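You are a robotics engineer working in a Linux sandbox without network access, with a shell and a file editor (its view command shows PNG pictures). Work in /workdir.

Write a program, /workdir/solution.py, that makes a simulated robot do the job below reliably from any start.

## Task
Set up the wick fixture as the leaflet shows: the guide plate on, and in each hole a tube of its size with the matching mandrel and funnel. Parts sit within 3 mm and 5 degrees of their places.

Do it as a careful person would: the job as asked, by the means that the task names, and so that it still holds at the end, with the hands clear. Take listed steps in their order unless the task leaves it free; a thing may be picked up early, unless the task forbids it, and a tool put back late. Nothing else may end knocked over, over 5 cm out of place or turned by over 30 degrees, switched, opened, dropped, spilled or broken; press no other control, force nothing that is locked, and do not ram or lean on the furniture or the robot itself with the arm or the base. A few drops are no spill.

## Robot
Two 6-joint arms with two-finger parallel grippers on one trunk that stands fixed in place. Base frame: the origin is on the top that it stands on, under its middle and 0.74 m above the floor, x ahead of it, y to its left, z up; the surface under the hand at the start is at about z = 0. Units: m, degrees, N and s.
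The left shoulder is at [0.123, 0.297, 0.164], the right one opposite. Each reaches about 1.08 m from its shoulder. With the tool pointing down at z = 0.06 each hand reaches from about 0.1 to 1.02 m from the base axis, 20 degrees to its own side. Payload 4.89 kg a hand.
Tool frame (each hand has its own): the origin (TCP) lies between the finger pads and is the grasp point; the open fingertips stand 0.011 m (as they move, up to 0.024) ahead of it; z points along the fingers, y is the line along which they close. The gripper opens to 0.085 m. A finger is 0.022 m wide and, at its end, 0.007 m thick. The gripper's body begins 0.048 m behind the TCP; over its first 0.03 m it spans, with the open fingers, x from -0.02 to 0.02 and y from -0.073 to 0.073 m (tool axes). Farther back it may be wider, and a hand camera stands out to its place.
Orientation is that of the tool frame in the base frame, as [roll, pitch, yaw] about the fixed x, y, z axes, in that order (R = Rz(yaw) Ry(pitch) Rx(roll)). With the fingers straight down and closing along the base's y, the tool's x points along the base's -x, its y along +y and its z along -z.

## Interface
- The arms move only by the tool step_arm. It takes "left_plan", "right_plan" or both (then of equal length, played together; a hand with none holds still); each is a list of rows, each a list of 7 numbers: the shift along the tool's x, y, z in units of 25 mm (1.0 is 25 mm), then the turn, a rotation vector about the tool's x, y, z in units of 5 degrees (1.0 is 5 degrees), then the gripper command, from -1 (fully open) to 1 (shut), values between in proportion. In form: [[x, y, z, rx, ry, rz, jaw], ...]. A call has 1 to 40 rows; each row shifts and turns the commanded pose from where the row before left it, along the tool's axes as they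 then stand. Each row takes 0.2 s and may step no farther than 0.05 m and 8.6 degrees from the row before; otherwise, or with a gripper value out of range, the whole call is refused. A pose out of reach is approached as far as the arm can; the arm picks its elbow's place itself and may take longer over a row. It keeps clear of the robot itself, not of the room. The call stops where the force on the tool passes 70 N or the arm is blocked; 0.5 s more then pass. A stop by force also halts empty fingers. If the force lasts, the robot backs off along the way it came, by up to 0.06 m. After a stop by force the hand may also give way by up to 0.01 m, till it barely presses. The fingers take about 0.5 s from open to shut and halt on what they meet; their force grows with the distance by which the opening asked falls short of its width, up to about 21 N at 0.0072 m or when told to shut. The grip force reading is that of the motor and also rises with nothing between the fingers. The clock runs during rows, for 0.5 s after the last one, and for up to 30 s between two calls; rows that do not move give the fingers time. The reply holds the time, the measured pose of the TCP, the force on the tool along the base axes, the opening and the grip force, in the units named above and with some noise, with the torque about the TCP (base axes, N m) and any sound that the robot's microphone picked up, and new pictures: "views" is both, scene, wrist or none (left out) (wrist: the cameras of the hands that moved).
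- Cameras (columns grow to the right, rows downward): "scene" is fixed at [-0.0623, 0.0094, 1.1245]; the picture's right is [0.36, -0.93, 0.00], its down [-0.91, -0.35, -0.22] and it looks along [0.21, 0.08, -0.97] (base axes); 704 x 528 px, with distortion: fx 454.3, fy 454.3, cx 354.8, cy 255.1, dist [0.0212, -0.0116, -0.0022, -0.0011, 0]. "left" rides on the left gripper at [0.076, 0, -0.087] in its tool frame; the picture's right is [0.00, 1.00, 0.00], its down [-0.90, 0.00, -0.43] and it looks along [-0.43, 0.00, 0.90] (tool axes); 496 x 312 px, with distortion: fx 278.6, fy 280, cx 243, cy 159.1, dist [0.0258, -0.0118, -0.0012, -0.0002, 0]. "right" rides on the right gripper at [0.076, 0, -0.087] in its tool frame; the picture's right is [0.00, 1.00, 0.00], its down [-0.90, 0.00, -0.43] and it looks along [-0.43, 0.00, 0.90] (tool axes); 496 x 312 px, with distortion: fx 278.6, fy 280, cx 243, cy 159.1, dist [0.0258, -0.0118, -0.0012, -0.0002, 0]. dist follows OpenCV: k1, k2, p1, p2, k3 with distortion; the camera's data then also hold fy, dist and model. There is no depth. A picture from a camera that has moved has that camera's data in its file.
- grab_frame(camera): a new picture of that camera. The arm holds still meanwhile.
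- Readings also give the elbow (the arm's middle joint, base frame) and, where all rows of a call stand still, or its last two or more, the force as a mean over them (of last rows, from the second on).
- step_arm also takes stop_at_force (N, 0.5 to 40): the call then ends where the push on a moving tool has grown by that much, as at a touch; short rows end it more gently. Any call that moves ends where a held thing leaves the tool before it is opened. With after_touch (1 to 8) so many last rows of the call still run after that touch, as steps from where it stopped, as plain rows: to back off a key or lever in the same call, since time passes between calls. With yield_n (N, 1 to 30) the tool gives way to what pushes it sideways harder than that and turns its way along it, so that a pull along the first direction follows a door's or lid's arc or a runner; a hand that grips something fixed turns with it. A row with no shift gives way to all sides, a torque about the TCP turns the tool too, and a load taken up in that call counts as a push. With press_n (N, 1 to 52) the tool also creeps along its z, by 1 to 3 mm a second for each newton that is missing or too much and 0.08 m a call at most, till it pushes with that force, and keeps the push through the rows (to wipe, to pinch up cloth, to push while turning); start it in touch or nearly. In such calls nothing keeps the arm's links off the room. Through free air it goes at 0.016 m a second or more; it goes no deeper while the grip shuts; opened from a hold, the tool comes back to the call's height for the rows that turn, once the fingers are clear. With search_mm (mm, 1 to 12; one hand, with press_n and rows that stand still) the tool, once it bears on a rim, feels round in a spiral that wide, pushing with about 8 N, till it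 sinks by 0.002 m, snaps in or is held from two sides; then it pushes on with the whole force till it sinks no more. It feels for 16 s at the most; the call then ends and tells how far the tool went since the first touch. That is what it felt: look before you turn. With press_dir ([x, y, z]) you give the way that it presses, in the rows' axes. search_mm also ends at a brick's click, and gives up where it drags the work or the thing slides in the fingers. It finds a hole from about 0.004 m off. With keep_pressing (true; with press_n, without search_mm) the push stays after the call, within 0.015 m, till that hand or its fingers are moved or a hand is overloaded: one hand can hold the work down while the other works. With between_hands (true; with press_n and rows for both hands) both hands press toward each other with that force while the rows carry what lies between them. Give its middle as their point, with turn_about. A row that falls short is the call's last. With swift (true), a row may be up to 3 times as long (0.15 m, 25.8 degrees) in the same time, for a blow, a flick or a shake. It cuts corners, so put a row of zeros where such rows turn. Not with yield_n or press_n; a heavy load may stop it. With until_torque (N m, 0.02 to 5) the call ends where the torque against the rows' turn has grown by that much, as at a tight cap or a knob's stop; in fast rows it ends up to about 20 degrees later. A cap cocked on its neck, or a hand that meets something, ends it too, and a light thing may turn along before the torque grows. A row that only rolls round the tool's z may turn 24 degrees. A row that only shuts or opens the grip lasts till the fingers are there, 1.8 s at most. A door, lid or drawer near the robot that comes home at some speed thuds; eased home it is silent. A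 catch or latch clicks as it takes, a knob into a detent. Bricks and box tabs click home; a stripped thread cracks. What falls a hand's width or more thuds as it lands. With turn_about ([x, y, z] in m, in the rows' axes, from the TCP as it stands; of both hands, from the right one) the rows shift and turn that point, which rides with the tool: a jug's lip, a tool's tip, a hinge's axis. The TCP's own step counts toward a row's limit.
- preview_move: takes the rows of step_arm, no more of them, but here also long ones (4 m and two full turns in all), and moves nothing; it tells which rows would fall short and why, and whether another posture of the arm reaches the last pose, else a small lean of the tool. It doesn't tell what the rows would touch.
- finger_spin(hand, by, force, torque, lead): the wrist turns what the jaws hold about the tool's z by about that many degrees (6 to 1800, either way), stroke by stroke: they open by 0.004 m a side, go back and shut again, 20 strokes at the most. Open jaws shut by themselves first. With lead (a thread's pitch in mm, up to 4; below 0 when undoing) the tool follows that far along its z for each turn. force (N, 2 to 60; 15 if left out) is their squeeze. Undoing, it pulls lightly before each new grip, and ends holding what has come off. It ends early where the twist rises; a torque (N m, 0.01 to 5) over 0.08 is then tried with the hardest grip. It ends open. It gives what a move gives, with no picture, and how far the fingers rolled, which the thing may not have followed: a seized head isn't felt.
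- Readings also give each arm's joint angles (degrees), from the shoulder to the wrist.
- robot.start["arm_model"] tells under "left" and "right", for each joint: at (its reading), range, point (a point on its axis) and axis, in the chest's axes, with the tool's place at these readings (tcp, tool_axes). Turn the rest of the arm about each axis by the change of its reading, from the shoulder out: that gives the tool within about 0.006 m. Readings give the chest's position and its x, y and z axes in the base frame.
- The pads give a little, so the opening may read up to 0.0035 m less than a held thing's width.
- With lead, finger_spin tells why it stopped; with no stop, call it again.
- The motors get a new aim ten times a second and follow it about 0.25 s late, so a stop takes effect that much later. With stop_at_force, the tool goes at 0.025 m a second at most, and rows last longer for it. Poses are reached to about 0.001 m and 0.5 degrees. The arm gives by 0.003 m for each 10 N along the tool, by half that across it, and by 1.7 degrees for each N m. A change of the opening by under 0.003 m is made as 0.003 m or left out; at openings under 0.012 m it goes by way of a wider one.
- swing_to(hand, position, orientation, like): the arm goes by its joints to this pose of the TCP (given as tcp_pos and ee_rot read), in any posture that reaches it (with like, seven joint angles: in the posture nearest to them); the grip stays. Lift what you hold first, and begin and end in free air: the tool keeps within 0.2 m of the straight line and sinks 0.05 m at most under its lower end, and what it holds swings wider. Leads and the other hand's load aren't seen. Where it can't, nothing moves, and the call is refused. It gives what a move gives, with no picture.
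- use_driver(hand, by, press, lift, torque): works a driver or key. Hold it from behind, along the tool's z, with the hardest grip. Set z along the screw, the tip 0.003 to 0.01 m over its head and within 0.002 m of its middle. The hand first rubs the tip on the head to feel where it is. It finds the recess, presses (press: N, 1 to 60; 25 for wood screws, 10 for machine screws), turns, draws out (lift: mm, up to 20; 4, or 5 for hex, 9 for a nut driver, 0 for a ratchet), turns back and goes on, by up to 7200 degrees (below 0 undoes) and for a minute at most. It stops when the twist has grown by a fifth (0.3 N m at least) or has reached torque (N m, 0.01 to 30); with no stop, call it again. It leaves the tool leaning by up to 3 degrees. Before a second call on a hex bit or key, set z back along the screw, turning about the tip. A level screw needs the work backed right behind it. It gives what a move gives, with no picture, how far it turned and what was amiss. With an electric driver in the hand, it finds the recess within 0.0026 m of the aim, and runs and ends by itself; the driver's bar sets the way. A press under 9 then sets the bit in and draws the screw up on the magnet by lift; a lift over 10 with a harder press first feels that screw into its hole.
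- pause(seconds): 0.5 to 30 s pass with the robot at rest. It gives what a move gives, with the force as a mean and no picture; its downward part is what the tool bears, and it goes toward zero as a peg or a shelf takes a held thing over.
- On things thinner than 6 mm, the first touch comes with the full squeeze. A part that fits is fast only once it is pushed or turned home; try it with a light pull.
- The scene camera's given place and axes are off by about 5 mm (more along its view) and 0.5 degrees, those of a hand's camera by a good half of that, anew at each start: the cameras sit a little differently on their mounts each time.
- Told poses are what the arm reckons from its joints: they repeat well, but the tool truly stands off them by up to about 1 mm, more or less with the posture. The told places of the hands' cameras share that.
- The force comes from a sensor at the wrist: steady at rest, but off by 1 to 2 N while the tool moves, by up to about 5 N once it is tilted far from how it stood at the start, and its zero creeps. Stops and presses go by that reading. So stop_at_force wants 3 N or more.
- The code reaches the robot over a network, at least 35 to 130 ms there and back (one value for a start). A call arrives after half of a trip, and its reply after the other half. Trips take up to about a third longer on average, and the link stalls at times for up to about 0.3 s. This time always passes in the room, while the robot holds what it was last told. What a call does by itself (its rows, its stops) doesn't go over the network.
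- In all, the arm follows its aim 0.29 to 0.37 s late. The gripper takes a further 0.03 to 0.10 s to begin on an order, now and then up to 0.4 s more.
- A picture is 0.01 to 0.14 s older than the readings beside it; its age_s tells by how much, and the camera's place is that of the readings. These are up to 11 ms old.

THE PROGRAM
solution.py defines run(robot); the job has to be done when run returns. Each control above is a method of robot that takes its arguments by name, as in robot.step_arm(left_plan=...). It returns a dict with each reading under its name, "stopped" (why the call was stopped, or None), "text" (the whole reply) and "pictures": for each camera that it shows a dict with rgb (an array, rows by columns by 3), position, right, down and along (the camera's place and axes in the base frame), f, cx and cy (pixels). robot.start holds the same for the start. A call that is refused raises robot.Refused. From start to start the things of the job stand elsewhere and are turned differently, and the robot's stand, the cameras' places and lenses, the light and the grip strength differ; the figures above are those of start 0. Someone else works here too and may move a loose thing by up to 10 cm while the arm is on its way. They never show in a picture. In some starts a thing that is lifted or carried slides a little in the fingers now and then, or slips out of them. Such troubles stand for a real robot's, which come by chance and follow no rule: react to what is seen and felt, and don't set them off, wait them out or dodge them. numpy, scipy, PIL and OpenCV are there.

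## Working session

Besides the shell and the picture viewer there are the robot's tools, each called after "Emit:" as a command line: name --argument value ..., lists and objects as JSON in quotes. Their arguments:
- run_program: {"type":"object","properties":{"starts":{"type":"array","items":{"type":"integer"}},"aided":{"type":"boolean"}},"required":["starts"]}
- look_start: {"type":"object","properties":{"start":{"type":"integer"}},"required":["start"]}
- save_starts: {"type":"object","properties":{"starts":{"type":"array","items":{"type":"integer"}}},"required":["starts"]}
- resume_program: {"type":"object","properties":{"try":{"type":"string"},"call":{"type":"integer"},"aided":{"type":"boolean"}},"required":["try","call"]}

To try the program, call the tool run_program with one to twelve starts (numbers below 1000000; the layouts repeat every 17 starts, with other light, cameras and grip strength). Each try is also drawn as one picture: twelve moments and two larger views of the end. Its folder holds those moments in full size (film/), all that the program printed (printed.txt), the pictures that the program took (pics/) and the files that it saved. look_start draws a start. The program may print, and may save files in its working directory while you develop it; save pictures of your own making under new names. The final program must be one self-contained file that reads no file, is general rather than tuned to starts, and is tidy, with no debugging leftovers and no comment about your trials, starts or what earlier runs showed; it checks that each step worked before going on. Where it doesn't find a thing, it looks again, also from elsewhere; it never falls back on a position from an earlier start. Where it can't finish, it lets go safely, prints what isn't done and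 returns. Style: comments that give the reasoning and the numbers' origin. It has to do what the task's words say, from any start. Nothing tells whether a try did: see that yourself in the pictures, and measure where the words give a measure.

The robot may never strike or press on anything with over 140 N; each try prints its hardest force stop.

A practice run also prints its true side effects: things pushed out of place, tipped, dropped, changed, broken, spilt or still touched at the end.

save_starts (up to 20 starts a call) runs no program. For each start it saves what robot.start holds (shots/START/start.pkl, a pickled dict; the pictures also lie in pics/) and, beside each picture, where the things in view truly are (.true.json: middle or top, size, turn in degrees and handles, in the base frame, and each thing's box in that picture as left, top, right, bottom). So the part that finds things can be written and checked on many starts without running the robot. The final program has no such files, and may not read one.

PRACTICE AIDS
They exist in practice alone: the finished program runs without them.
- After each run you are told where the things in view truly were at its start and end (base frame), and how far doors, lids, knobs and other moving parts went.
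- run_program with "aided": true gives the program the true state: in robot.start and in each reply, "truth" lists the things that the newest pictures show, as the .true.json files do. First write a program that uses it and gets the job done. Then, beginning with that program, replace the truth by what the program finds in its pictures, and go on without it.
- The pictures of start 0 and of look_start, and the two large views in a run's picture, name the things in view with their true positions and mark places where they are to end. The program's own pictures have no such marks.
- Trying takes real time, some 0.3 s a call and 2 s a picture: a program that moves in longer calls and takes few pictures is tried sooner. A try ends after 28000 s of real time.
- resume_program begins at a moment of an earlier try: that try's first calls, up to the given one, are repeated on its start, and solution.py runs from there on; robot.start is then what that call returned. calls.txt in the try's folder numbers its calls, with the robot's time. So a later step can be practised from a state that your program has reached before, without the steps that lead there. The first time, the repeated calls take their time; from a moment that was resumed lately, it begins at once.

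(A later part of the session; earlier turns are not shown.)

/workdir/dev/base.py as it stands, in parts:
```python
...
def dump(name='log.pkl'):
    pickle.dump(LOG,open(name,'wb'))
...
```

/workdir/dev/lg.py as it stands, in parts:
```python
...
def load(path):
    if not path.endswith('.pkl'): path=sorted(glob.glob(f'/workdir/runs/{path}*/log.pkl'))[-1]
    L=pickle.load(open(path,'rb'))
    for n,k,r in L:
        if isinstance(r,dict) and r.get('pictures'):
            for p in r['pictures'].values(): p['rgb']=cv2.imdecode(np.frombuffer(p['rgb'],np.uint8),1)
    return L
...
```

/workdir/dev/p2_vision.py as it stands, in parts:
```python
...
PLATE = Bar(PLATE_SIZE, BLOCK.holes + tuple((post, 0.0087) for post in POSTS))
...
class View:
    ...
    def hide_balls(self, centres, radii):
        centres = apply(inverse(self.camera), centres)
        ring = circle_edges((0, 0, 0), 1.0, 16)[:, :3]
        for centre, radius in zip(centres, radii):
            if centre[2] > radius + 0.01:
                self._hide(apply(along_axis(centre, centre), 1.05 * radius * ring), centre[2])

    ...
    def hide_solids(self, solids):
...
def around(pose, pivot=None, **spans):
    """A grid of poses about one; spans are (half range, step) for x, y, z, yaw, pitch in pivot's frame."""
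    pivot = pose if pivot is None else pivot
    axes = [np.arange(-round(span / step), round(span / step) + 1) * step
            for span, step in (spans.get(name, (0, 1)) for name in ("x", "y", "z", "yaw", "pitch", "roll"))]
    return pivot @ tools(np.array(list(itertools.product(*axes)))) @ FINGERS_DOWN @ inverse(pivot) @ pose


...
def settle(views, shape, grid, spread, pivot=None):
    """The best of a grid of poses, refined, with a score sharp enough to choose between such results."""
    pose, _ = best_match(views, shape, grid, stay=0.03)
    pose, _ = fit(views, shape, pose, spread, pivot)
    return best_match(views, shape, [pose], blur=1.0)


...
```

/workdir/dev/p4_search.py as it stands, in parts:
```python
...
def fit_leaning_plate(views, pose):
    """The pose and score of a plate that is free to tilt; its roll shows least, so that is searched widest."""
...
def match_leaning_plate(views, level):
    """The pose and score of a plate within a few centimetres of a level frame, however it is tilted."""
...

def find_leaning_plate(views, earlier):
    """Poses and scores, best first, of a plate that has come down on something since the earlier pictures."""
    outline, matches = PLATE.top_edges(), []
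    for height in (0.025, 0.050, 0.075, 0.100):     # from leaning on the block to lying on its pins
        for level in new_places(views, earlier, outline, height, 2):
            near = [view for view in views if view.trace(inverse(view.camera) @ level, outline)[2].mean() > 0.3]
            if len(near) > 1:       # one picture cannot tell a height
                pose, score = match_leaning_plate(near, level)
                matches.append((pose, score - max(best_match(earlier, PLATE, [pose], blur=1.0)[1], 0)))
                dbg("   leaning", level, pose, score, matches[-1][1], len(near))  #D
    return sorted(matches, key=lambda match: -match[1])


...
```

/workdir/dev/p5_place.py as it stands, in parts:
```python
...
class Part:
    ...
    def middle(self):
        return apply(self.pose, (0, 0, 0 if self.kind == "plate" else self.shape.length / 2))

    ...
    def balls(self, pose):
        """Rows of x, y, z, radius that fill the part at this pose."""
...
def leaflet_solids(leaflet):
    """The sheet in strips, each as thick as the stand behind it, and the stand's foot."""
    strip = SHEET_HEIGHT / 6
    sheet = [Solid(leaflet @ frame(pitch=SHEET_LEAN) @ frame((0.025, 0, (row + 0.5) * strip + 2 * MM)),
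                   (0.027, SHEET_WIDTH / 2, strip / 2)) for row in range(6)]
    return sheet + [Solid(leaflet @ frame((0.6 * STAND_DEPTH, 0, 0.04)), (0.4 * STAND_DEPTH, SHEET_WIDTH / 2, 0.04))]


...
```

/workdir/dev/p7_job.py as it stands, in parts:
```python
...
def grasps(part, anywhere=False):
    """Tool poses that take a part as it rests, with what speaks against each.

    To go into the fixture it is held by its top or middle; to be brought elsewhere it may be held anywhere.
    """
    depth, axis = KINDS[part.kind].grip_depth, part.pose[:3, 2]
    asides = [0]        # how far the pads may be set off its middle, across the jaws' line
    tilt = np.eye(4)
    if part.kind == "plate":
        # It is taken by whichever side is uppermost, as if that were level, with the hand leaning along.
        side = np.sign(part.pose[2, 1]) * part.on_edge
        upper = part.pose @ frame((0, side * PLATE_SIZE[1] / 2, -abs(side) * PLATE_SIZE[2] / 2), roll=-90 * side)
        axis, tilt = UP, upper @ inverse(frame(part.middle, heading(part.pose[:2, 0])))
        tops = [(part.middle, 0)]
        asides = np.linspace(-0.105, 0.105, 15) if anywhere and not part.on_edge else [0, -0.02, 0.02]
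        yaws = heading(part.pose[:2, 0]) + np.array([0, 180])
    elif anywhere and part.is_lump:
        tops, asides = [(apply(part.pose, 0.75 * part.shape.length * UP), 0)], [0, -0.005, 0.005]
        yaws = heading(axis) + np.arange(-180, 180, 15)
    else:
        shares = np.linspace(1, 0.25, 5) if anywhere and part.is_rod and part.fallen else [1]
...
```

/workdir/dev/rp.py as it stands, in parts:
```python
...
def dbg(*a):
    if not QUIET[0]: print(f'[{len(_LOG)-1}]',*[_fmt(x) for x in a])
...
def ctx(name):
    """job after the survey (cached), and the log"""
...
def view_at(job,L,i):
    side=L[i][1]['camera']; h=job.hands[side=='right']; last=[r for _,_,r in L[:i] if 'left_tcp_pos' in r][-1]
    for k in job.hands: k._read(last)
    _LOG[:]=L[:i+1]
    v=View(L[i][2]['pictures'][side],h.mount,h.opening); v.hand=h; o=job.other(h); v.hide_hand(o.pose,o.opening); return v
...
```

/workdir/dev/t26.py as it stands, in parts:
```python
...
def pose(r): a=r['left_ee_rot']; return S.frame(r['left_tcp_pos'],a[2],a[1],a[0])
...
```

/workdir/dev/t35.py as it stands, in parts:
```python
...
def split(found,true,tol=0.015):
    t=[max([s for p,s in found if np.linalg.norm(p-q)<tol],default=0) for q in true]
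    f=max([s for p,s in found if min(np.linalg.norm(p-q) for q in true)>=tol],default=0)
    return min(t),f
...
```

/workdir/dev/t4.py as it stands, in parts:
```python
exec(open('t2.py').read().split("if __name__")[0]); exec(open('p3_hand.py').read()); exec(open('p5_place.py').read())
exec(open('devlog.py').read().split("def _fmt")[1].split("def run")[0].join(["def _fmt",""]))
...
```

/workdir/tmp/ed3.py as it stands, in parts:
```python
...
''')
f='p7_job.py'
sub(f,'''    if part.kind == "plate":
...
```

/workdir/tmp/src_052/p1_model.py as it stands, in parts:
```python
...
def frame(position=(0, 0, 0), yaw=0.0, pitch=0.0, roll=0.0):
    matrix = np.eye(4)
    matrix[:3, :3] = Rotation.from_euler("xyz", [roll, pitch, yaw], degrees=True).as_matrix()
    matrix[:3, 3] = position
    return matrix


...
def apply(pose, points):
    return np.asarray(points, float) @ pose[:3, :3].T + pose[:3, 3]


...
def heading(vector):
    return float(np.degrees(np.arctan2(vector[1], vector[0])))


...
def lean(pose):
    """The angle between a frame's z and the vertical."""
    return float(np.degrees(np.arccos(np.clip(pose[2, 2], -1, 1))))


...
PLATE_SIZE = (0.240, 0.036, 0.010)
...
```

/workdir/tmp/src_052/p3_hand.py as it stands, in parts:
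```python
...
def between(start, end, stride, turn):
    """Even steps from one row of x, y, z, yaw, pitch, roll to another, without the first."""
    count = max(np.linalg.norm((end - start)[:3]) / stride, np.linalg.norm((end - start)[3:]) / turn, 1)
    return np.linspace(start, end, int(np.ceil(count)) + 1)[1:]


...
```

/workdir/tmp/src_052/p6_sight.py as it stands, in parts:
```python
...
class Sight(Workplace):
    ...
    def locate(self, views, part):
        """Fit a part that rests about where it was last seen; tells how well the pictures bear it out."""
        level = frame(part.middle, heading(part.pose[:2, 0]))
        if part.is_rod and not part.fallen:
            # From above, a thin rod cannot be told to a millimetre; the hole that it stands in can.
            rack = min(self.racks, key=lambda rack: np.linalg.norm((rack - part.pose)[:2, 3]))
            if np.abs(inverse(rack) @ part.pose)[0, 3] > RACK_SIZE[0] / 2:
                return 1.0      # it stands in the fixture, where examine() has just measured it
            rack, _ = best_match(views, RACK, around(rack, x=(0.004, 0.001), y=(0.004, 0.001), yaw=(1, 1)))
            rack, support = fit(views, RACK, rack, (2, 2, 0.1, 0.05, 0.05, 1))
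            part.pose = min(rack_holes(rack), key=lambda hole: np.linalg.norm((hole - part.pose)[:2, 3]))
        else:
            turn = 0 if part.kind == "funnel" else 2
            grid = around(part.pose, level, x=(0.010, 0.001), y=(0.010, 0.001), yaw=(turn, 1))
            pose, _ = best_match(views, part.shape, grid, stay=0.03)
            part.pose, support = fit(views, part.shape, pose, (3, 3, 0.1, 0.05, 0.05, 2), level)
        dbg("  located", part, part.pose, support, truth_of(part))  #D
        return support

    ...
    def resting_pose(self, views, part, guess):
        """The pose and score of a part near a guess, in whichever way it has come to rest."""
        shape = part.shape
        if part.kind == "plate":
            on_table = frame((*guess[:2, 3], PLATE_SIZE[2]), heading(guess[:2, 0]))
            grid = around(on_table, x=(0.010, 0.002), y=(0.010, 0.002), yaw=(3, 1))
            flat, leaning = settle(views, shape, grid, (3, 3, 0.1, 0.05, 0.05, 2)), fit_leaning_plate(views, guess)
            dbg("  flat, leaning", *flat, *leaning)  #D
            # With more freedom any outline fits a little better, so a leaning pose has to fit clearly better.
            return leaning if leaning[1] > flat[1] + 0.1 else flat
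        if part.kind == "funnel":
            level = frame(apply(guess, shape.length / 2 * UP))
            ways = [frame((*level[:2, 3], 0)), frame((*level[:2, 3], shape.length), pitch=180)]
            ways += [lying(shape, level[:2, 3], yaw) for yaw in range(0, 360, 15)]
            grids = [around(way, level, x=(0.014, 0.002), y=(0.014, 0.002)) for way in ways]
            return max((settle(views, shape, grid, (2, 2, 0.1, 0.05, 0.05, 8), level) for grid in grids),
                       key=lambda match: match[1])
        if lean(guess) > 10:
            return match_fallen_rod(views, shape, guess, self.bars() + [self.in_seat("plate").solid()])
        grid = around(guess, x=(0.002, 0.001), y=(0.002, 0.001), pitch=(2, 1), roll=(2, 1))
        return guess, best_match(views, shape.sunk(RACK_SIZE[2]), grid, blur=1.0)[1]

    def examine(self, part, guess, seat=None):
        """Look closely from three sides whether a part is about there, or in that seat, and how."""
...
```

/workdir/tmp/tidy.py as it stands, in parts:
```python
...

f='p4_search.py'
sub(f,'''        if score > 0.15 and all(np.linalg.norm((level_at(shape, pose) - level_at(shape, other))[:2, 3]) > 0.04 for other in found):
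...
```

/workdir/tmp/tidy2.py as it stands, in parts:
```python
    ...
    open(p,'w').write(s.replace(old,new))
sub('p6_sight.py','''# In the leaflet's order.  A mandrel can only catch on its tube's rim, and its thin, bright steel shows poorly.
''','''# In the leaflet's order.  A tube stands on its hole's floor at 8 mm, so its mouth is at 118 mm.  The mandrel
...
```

Emit:
resume_program --try "052_start39" --call 309 --aided true

```text
start 39: the program ran to its end; ended at 1136 s after 402 calls; force stops 0; side effects: none; picture: runs/054_start39/film.png
truly, at the start (base frame, m): guide plate middle [0.49, 0.275, 0.005], turned 67.0 degrees; wide copper tube middle [0.4, 0.223, 0.06], turned -90.0 degrees; thick mandrel middle [0.4, -0.292, 0.068], turned -90.0 degrees; wide funnel middle [0.515, -0.441, 0.016], turned 10.0 degrees; narrow copper tube middle [0.4, 0.267, 0.06], turned -90.0 degrees; thin mandrel middle [0.4, -0.384, 0.068], turned -90.0 degrees; narrow copper tube middle [0.4, 0.132, 0.06], turned -90.0 degrees; thin mandrel middle [0.401, -0.428, 0.068], turned -90.0 degrees; narrow funnel middle [0.303, -0.309, 0.016], turned 162.0 degrees; wide copper tube middle [0.4, 0.178, 0.06], turned -90.0 degrees; thick mandrel middle [0.4, -0.337, 0.068], turned -90.0 degrees; wide funnel middle [0.41, 0.014, 0.016], turned 40.0 degrees; wick leaflet middle [0.576, -0.099, 0.133], turned -86.0 degrees
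truly, at the end (base frame, m): guide plate middle [0.34, -0.08, 0.067], turned -90.0 degrees; wide copper tube middle [0.4, 0.223, 0.06], turned -90.0 degrees; thick mandrel middle [0.4, -0.292, 0.068], turned -90.0 degrees; wide funnel middle [0.515, -0.441, 0.016], turned 10.0 degrees; narrow copper tube middle [0.4, 0.267, 0.06], turned -90.0 degrees; thin mandrel middle [0.4, -0.384, 0.068], turned -90.0 degrees; narrow copper tube middle [0.402, 0.13, 0.06], turned -75.0 degrees; thin mandrel middle [0.401, -0.428, 0.068], turned -90.0 degrees; narrow funnel middle [0.303, -0.309, 0.016], turned 162.0 degrees; wide copper tube middle [0.398, 0.18, 0.06], turned -75.0 degrees; thick mandrel middle [0.4, -0.337, 0.068], turned -90.0 degrees; wide funnel middle [0.41, 0.014, 0.016], turned 40.0 degrees
plate: row 5 steps farther than a row can; nothing moved
plate: the plate has slipped out
plate: the plate is not to be found
calls 403 pics 113 sim 1135.7 cpu 403
```

```bash
cd /workdir; grep -v -E "leaning \[|racks|funnel|calibrated|closed|guesses" runs/054_start39/debug.txt | tail -n +4 | cut -c1-175 | tail -50
```

```text
[11 t447] examined plate [483.6,277.5,10.0][63.3,0.0,0.0] 0.000962 0.09171 3 T[guide [31.6,60.5,-42.0] tilt 80 yaw 54.0]
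[49 t519] examined plate [452.2,220.8,10.0][61.9,0.0,0.0] 0.0008742 0.153 3 T[guide [0.2,3.8,-42.0] tilt 80 yaw 54.0]
[98 t602] examined plate [465.4,212.3,52.0][54.7,14.2,68.0] 68.72 0.4716 3 T[guide [9.4,-2.4,3.2] tilt 80 yaw 54.0]
[98 t602] plan plate left 5.764 [0.4586,0.2345,0.0817] [40.2528,41.4511,-28.9578] [510.0,279.0,21.0][90.0,0.0,60.0]
[100 t602] REFUSED step_arm row 5 steps farther than a row can; nothing moved
[100 t602] SETBACK plate row 5 steps farther than a row can; nothing moved T[guide [9.4,-2.4,3.2] tilt 80 yaw 54.0]
[137 t673] examined plate [447.7,219.7,48.6][54.7,14.2,-81.6] 81.89 0.7636 3 T[guide [-0.3,-0.3,0.9] tilt 80 yaw 54.0]
[137 t673] plan plate left 3.247 [0.4606,0.2206,0.081] [54.7045,14.2017,8.3672] [510.0,279.0,21.0][90.0,-0.0,-60.0]
[141 t679]   located plate [442.0,211.8,48.6][54.7,14.2,-81.6] 0.9559 T[guide [-6.1,-8.2,0.9] tilt 80 yaw 54.0]
[141 t679] plan plate left 3.247 [0.4549,0.2128,0.081] [54.7498,14.2016,8.3671] [510.0,279.0,21.0][90.0,-0.0,-60.0]
[144 t681]   located plate [442.8,213.4,48.6][54.9,14.2,-81.6] 0.9286 T[guide [-5.3,-6.6,0.9] tilt 80 yaw 54.0]
[144 t681]   located plate [442.8,213.1,48.6][54.8,14.2,-81.6] 0.9194 T[guide [-5.3,-6.9,0.9] tilt 80 yaw 54.0]
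[147 t685] gripped 0.0101 [0.2,-1.5,2.0] [0.1372,0.5058,0.0406]
[149 t687] SETBACK plate the plate has slipped out T[guide [-18.3,-9.9,2.9] tilt 75 yaw 48.0]
[160 t709] examined plate [448.6,211.2,10.0][57.4,-0.0,-0.0] 0.0003884 0.1388 3 T[guide [-16.4,-8.8,-40.0] tilt 75 yaw 48.0]
[198 t780] examined plate [452.3,225.4,10.0][47.6,-0.0,0.0] 0.002822 0.2072 3 T[guide [-12.7,5.4,-40.0] tilt 75 yaw 48.0]
[209 t797] examined plate [391.8,-82.1,10.0][89.5,0.0,-0.0] 0.002074 0.2172 3 T[guide [-73.2,-302.1,-40.0] tilt 75 yaw 48.0]
[261 t884] examined plate [461.1,220.1,41.6][49.1,16.3,-82.2] 82.52 0.3431 3 T[guide [-0.3,-3.3,-4.1] tilt 75 yaw 48.0]
[267 t895] examined plate [745.8,538.0,10.0][90.3,-0.0,-0.0] 0.002328 0.2679 2 T[guide [280.8,318.0,-40.0] tilt 75 yaw 48.0]
[267 t895] SETBACK plate the plate is not to be found T[guide [-18.3,-9.9,2.9] tilt 75 yaw 48.0]
[277 t918] examined plate [447.8,209.4,10.0][57.8,-0.0,-0.0] 0.0004974 0.1396 3 T[guide [-17.2,-10.6,-40.0] tilt 75 yaw 48.0]
[314 t988] examined plate [467.7,229.1,37.6][50.0,20.0,-81.1] 81.66 0.4706 3 T[guide [6.4,5.7,-8.1] tilt 75 yaw 48.0]
[314 t988] plan plate left 3.2 [0.4829,0.2312,0.0689] [50.0108,20.0259,8.8825] [510.0,279.0,21.0][90.0,-0.0,-60.0]
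[318 t994]   located plate [467.7,228.7,37.6][49.7,20.0,-81.1] 0.8 T[guide [6.3,5.3,-8.1] tilt 75 yaw 48.0]
[318 t994] plan plate left 3.197 [0.4829,0.2307,0.0689] [49.6754,20.0258,8.8823] [510.0,279.0,21.0][90.0,-0.0,-60.0]
[321 t996]   located plate [468.7,229.8,37.6][49.5,20.0,-81.1] 0.6964 T[guide [7.3,6.4,-8.1] tilt 75 yaw 48.0]
[321 t996]   located plate [469.3,230.5,37.6][49.6,20.0,-81.1] 0.7734 T[guide [7.9,7.1,-8.1] tilt 75 yaw 48.0]
[324 t1000] gripped 0.0101 [0.2,-2.7,3.9] [-0.3304,-0.6018,0.2577]
[342 t1035] examined plate [510.9,278.5,14.6][89.3,-0.5,-82.1] 82.1 0.3041 3 T[guide [-13.2,13.5,8.9] tilt 0 yaw 89.0]
[380 t1102] examined plate [528.1,264.4,10.1][89.4,-0.0,-0.0] 0.005499 0.8309 3 T[guide [-0.9,-0.6,0.1] tilt 0 yaw 89.0]
[380 t1102] plan plate left 3.581 [0.5281,0.2644,0.0254] [89.3746,-0.005,-0.0024] None
[384 t1108]   located plate [527.8,264.4,10.1][89.5,-0.0,-0.0] 0.8704 T[guide [-1.2,-0.6,0.1] tilt 0 yaw 89.0]
[384 t1108] plan plate left 3.583 [0.5278,0.2644,0.0255] [89.5006,-0.0159,-0.0025] None
[387 t1110]   located plate [527.8,264.4,10.2][89.6,-0.0,-0.0] 0.7951 T[guide [-1.2,-0.6,0.2] tilt 0 yaw 89.0]
[387 t1110]   located plate [527.8,264.4,10.2][89.5,-0.0,-0.0] 0.8627 T[guide [-1.2,-0.6,0.2] tilt 0 yaw 89.0]
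[390 t1115] gripped 0.036 [-1.8,-0.6,1.1] [0.0028,-0.3873,0.5108]
[395 t1125]   in hand [-0.7,-0.2,-0.5][-0.2,-0.2,0.0] 0.6184 0.6184 opening 0.036 1 T[guide [-0.4,-0.6,0.6] tilt 0 yaw -89.0]
[395 t1125]   error [-1.7,-0.5,-44.5][-0.6,0.5,-0.1]
[397 t1129]   feel 0 0.7002 [0.9303,-0.2297] [-0.2,-1.2,-0.6] 0.036
[400 t1132] check plate [-0.2,-0.6,1.7][0.1,-0.2,0.0] 0.8481 T[guide [-0.3,-0.4,1.8] tilt 0 yaw -90.0]
```

```bash
cd /workdir/dev && python - <<'EOF'
def sub(f,a,b):
    s=open(f).read(); assert s.count(a)==1,(f,a,s.count(a)); open(f,'w').write(s.replace(a,b))
sub('p3_hand.py','''    count = max(np.linalg.norm((end - start)[:3]) / stride, np.linalg.norm((end - start)[3:]) / turn, 1)
''','''    yaw, pitch, roll = np.abs(end - start)[3:]
    # In a pitched hand the axes of yaw and roll draw together, so these two may add up.
    count = max(np.linalg.norm((end - start)[:3]) / stride, np.hypot(yaw + roll, pitch) / turn, 1)
''')
sub('p4_search.py','''def find_leaning_plate(''','''def match_plate(views, guess):
    """The pose and score of the plate near a guess, flat on the table or leaning."""
    leaning, score = match_leaning_plate(views, frame(guess[:3, 3], heading(guess[:2, 0])))
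    grids = [around(frame((*pose[:2, 3], PLATE_SIZE[2]), heading(pose[:2, 0])),
                    x=(0.010, 0.002), y=(0.010, 0.002), yaw=(3, 1)) for pose in (guess, leaning)]
    matches = [settle(views, PLATE, grid, (3, 3, 0.1, 0.05, 0.05, 2)) for grid in grids]
    dbg("  flat, leaning", matches[0][1], matches[1][1], leaning, score)  #D
    # With more freedom any outline fits better, so a leaning pose counts for less.
    return max(matches + [(leaning, score - 0.12)], key=lambda match: match[1])


def find_leaning_plate(''')
s=open('p6_sight.py').read(); a=s.index('            on_table = frame((*guess'); b=s.index('        if part.kind == "funnel":\n            level = frame(apply(guess')
open('p6_sight.py','w').write(s[:a]+'            return match_plate(views, guess)\n'+s[b:])
sub('p6_sight.py','''            grid = around(part.pose, level, x=(0.010, 0.001), y=(0.010, 0.001), yaw=(turn, 1))
''','''            # On its edge the plate shows little of where it is lengthwise, and examine() has just told that.
            along = 0.002 if part.on_edge else 0.010
            grid = around(part.pose, level, x=(along, 0.001), y=(0.010, 0.001), yaw=(turn, 1))
''')
sub('p7_job.py','''        # It is taken by whichever side is uppermost, as if that were level, with the hand leaning along.
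        side = np.sign(part.pose[2, 1]) * part.on_edge
        upper = part.pose @ frame((0, side * PLATE_SIZE[1] / 2, -abs(side) * PLATE_SIZE[2] / 2), roll=-90 * side)
''','''        # It is taken from whichever side is uppermost, as if that were level, with the hand leaning along.
        # On its edge, the fingertips can go down almost to its middle.
        side = np.sign(part.pose[2, 1]) * part.on_edge
        upper = part.pose @ frame((0, side * 0.010, -abs(side) * PLATE_SIZE[2] / 2), roll=-90 * side)
''')
EOF
cat > lp6.py <<'EOF'
# the close fit on every logged look for the plate, against the truth
exec(open('/workdir/dev/lp5.py').read().split('def searches')[0])
def looks(name):
    import pickle,os
    base={'053_start61':'051_start61','054_start39':'052_start39'}.get(name,name)
    job,L=ctx(base); QUIET[0]=True
    if base!=name: L=lg.load(name)
    lines=open(f'/workdir/runs/{name}/debug.txt').read().splitlines(); out=[]
    G=[i for i,(n,k,r) in enumerate(L) if n=='grab_frame']
    for prev,l in zip(lines,lines[1:]):
        if 'examined plate' not in l or 'check plate' in prev: continue
        w=l.split(); m=int(w[0][1:]); a,b=w[4].split(']['); g=frame(np.array(eval(a+']'))/1000,*eval('['+b)); I=[i for i in G if i<=m][-int(w[7]):]
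        V=[]
        for i in I:
            v=view_at(job,L,i); v.hide_solids(leaflet_solids(job.leaflet)); V.append(v)
            for p in job.parts:
                if p.kind!='plate': b=p.balls(p.pose); v.hide_balls(b[:,:3],b[:,3])
        T=[t for i in G if i<=m for t in L[i][2]['truth'] if 'guide' in t['name']][-1]
        P,s=match_plate(V,g); e=np.linalg.norm(apply(P,(0,0,-0.005))-T['centre'])*1000; tilt=min(T['tilt'],180-T['tilt'])
        out.append((name,m,float(w[6]),s,e,lean(P),tilt,np.linalg.norm(g[:3,3]-T['centre'])*1000))
    return out
if __name__=='__main__':
    R=[r for o in Pool(2).imap(looks,sys.argv[1:]) for r in o]; import pickle; pickle.dump(R,open('/workdir/tmp/lp6.pkl','wb'))
    ok=[r for r in R if r[4]<4 and abs(r[5]-r[6])<5]; bad=[r for r in R if r not in ok]
    print(len(R),'right',len(ok),'scores',np.round(sorted(r[3] for r in ok),2)[:10],'wrong: top scores')
    for r in sorted(bad,key=lambda r:-r[3])[:10]: print(r[0],r[1],np.round(r[2:],2))
    print('was accepted, now not right:',[(r[0],r[1]) for r in bad if r[2]>0.37])
EOF
(python lp6.py 054_start39 053_start61 052_start39 052_start48 052_start78 052_start44 052_start27 052_start21 050_start5 050_start13 051_start17 051_start22 > ../tmp/lp6.txt 2>&1; cat ../tmp/lp6.txt)
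```

```text
97 right 57 scores [0.51 0.55 0.56 0.56 0.56 0.62 0.65 0.66 0.66 0.66] wrong: top scores
054_start39 137 [ 0.76  0.61 45.86 82.19 80.    5.32]
054_start39 98 [ 0.47  0.58 40.74 81.13 80.   15.05]
054_start39 49 [ 0.15  0.53 12.18 88.39 80.   37.2 ]
050_start13 247 [ 0.11  0.52 46.19  0.88  0.    6.29]
054_start39 160 [ 0.14  0.51 63.13 88.16 75.   39.64]
054_start39 277 [ 0.14  0.49 77.12 88.08 75.   40.41]
054_start39 314 [ 0.47  0.47 26.68 78.44 75.   12.04]
052_start39 396 [2.0000e-01 4.5000e-01 4.1992e+02 8.8070e+01 8.0000e+01 4.6059e+02]
054_start39 267 [2.7000e-01 4.3000e-01 3.6710e+02 8.8820e+01 7.5000e+01 4.2567e+02]
054_start39 261 [ 0.34  0.41 44.75 81.56 75.    5.17]
was accepted, now not right: [('054_start39', 98), ('054_start39', 137), ('054_start39', 314), ('053_start61', 48)]
```

```bash
cd /workdir/dev && python - <<'EOF'
s=open('p4_search.py').read(); a=s.index('def match_plate'); b=s.index('def find_leaning_plate')
s=s[:a]+'''def match_plate(views, guess):
    """The pose and score of the plate near a guess, flat on the table or leaning."""
    on_table = frame((*guess[:2, 3], PLATE_SIZE[2]), heading(guess[:2, 0]))
    grid = around(on_table, x=(0.010, 0.002), y=(0.010, 0.002), yaw=(3, 1))
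    matches, pose = [settle(views, PLATE, grid, (3, 3, 0.1, 0.05, 0.05, 2))], guess
    for _ in range(4):      # each fit gets 4 mm farther
        pose, score = fit_leaning_plate(views, pose)
        # With more freedom any outline fits better, so a leaning pose counts for less.
        matches.append((pose, score - 0.12))
    dbg("  flat, leaning", np.array([m[1] for m in matches]))  #D
    return max(matches, key=lambda match: match[1])


'''+s[b:]
open('p4_search.py','w').write(s)
EOF
python lp6.py 054_start39 053_start61 052_start39 052_start48 052_start78 052_start44 052_start27 052_start21 050_start5 050_start13 051_start17 051_start22 2>&1 | tail -14
```

```text
97 right 59 scores [0.33 0.51 0.53 0.55 0.56 0.56 0.56 0.62 0.64 0.65] wrong: top scores
051_start22 297 [ 0.2   0.46 44.66  0.    0.   46.57]
054_start39 314 [ 0.47  0.43  3.92 82.06 75.   12.04]
054_start39 98 [ 0.47  0.39 10.1  68.75 80.   15.05]
052_start39 386 [2.9000e-01 2.9000e-01 4.4066e+02 0.0000e+00 8.0000e+01 4.3586e+02]
054_start39 267 [2.7000e-01 2.6000e-01 4.2906e+02 0.0000e+00 7.5000e+01 4.2567e+02]
052_start39 396 [2.0000e-01 2.5000e-01 4.5022e+02 8.7150e+01 8.0000e+01 4.6059e+02]
052_start48 344 [ 0.11  0.23 25.28 87.2  14.   33.17]
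054_start39 209 [2.2000e-01 2.2000e-01 3.1338e+02 0.0000e+00 7.5000e+01 3.1281e+02]
054_start39 198 [ 0.21  0.2  42.4   0.   75.   37.62]
054_start39 342 [ 0.3   0.16 13.25  0.    0.   24.54]
was accepted, now not right: [('054_start39', 98), ('054_start39', 314)]
```

```bash
cd /workdir/dev && ls -la && cat build.sh && wc -l p*.py
```

```text
total 540
drwxr-xr-x 2 agent agent  4096 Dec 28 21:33 .
drwxr-xr-x 8 agent agent  4096 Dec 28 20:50 ..
-rw-r--r-- 1 agent agent  2104 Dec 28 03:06 base.py
-rwxr-xr-x 1 agent agent   389 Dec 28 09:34 build.sh
-rw-r--r-- 1 agent agent  2345 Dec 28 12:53 dead.py
-rw-r--r-- 1 agent agent  9544 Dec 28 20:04 devlog.py
-rw-r--r-- 1 agent agent   989 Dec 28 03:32 draw.py
-rw-r--r-- 1 agent agent  2040 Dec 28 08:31 drops.py
-rw-r--r-- 1 agent agent  1457 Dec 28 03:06 ex1.py
-rw-r--r-- 1 agent agent  1454 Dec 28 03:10 ex2.py
-rw-r--r-- 1 agent agent  3747 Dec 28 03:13 ex3.py
-rw-r--r-- 1 agent agent  1472 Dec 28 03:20 ex4.py
-rw-r--r-- 1 agent agent  1521 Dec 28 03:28 ex5.py
-rw-r--r-- 1 agent agent  1060 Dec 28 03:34 ex6.py
-rw-r--r-- 1 agent agent  1150 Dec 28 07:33 ex7.py
-rw-r--r-- 1 agent agent  1761 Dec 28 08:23 ex8.py
-rw-r--r-- 1 agent agent  2448 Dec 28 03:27 feas.py
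-rw-r--r-- 1 agent agent  3892 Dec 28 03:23 fitcol.py
-rw-r--r-- 1 agent agent  2191 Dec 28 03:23 fitcol2.py
-rw-r--r-- 1 agent agent  3008 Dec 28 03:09 geo.py
-rw-r--r-- 1 agent agent   681 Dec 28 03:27 layouts.py
-rw-r--r-- 1 agent agent  1130 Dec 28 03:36 lg.py
-rw-r--r-- 1 agent agent  1427 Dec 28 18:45 lp1.py
-rw-r--r-- 1 agent agent  1386 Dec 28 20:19 lp2.py
-rw-r--r-- 1 agent agent   497 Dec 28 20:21 lp3.py
-rw-r--r-- 1 agent agent  1028 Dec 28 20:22 lp4.py
-rw-r--r-- 1 agent agent  1742 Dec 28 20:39 lp5.py
-rw-r--r-- 1 agent agent  1796 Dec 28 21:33 lp6.py
-rw-r--r-- 1 agent agent  1014 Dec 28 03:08 mont.py
-rw-r--r-- 1 agent agent  2220 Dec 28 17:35 mv.py
-rw-r--r-- 1 agent agent 16689 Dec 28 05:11 old_p6_job.py.txt
-rw-r--r-- 1 agent agent 11218 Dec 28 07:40 old_p6_v1.txt
-rw-r--r-- 1 agent agent 15318 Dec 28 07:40 old_p7_v1.txt
-rw-r--r-- 1 agent agent 15663 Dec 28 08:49 old_p7_v2.txt
-rw-r--r-- 1 agent agent 19867 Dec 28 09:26 old_p7_v3.txt
-rw-r--r-- 1 agent agent 12967 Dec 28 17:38 p1_model.py
-rw-r--r-- 1 agent agent 17833 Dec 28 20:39 p2_vision.py
-rw-r--r-- 1 agent agent  9712 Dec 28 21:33 p3_hand.py
-rw-r--r-- 1 agent agent 14358 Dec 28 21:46 p4_search.py
-rw-r--r-- 1 agent agent 17096 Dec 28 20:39 p5_place.py
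-rw-r--r-- 1 agent agent 13182 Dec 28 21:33 p6_sight.py
-rw-r--r-- 1 agent agent 24983 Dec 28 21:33 p7_job.py
-rw-r--r-- 1 agent agent  1115 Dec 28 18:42 pc.py
-rw-r--r-- 1 agent agent  1463 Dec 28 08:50 rec.py
-rw-r--r-- 1 agent agent  2300 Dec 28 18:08 rp.py
-rw-r--r-- 1 agent agent   787 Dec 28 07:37 slips.py
-rw-r--r-- 1 agent agent  1218 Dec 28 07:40 sm.py
-rw-r--r-- 1 agent agent  1059 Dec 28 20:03 so.py
-rw-r--r-- 1 agent agent  1102 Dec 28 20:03 sp.py
-rw-r--r-- 1 agent agent  1648 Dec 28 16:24 sv.py
-rw-r--r-- 1 agent agent  3109 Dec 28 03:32 t1.py
-rw-r--r-- 1 agent agent  1145 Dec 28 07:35 t10.py
-rw-r--r-- 1 agent agent  1124 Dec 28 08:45 t11.py
-rw-r--r-- 1 agent agent   742 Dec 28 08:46 t12.py
-rw-r--r-- 1 agent agent  1871 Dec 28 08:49 t13.py
-rw-r--r-- 1 agent agent  1131 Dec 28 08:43 t14.py
-rw-r--r-- 1 agent agent  1400 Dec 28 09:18 t15.py
-rw-r--r-- 1 agent agent  1631 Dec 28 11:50 t16.py
-rw-r--r-- 1 agent agent   378 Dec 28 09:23 t17.py
-rw-r--r-- 1 agent agent   926 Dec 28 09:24 t18.py
-rw-r--r-- 1 agent agent  1971 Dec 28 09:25 t19.py
-rw-r--r-- 1 agent agent  1800 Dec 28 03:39 t2.py
-rw-r--r-- 1 agent agent  1157 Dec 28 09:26 t20.py
-rw-r--r-- 1 agent agent  2060 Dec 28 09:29 t21.py
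-rw-r--r-- 1 agent agent  1139 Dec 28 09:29 t21b.py
-rw-r--r-- 1 agent agent   830 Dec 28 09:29 t22.py
-rw-r--r-- 1 agent agent  1090 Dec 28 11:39 t23.py
-rw-r--r-- 1 agent agent  2481 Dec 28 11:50 t24.py
-rw-r--r-- 1 agent agent   277 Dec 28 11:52 t25.py
-rw-r--r-- 1 agent agent  1154 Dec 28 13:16 t26.py
-rw-r--r-- 1 agent agent  2184 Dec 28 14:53 t27.py
-rw-r--r-- 1 agent agent   819 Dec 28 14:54 t28.py
-rw-r--r-- 1 agent agent   878 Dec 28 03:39 t3.py
-rw-r--r-- 1 agent agent  1227 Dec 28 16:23 t30.py
-rw-r--r-- 1 agent agent   465 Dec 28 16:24 t31.py
-rw-r--r-- 1 agent agent   808 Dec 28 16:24 t32.py
-rw-r--r-- 1 agent agent   483 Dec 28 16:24 t33.py
-rw-r--r-- 1 agent agent  2192 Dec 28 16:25 t34.py
-rw-r--r-- 1 agent agent  2636 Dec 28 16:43 t35.py
-rw-r--r-- 1 agent agent  1375 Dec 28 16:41 t36.py
-rw-r--r-- 1 agent agent  1806 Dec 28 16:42 t37.py
-rw-r--r-- 1 agent agent   317 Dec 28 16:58 t38.py
-rw-r--r-- 1 agent agent  1062 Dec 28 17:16 t39.py
-rw-r--r-- 1 agent agent   595 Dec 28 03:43 t4.py
-rw-r--r-- 1 agent agent   765 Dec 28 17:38 t40.py
-rw-r--r-- 1 agent agent  1509 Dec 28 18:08 t41.py
-rw-r--r-- 1 agent agent  1551 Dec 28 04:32 t5.py
-rw-r--r-- 1 agent agent  1973 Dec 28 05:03 t6.py
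-rw-r--r-- 1 agent agent  1659 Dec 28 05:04 t7.py
-rw-r--r-- 1 agent agent  1704 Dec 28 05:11 t8.py
-rw-r--r-- 1 agent agent   563 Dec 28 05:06 t9.py
#!/bin/bash
# build.sh dev ['{"max":3,"tube":0.3}'] | final
cd /workdir/dev
if [ "$1" = final ]; then cat p[0-9]_*.py | grep -v '#D$' > ../solution.py; else cat p[0-9]_*.py devlog.py | sed "s/^INJECT = None #INJ/INJECT = ${2:-None}/" | sed "s/^RESUME = None #RES/RESUME = ${3:-None}/" > ../solution.py; fi
python -m py_compile ../solution.py && wc -l ../solution.py; rm -rf ../__pycache__
   287 p1_model.py
   351 p2_vision.py
   194 p3_hand.py
   258 p4_search.py
   343 p5_place.py
   226 p6_sight.py
   478 p7_job.py
    18 pc.py
  2155 total
```

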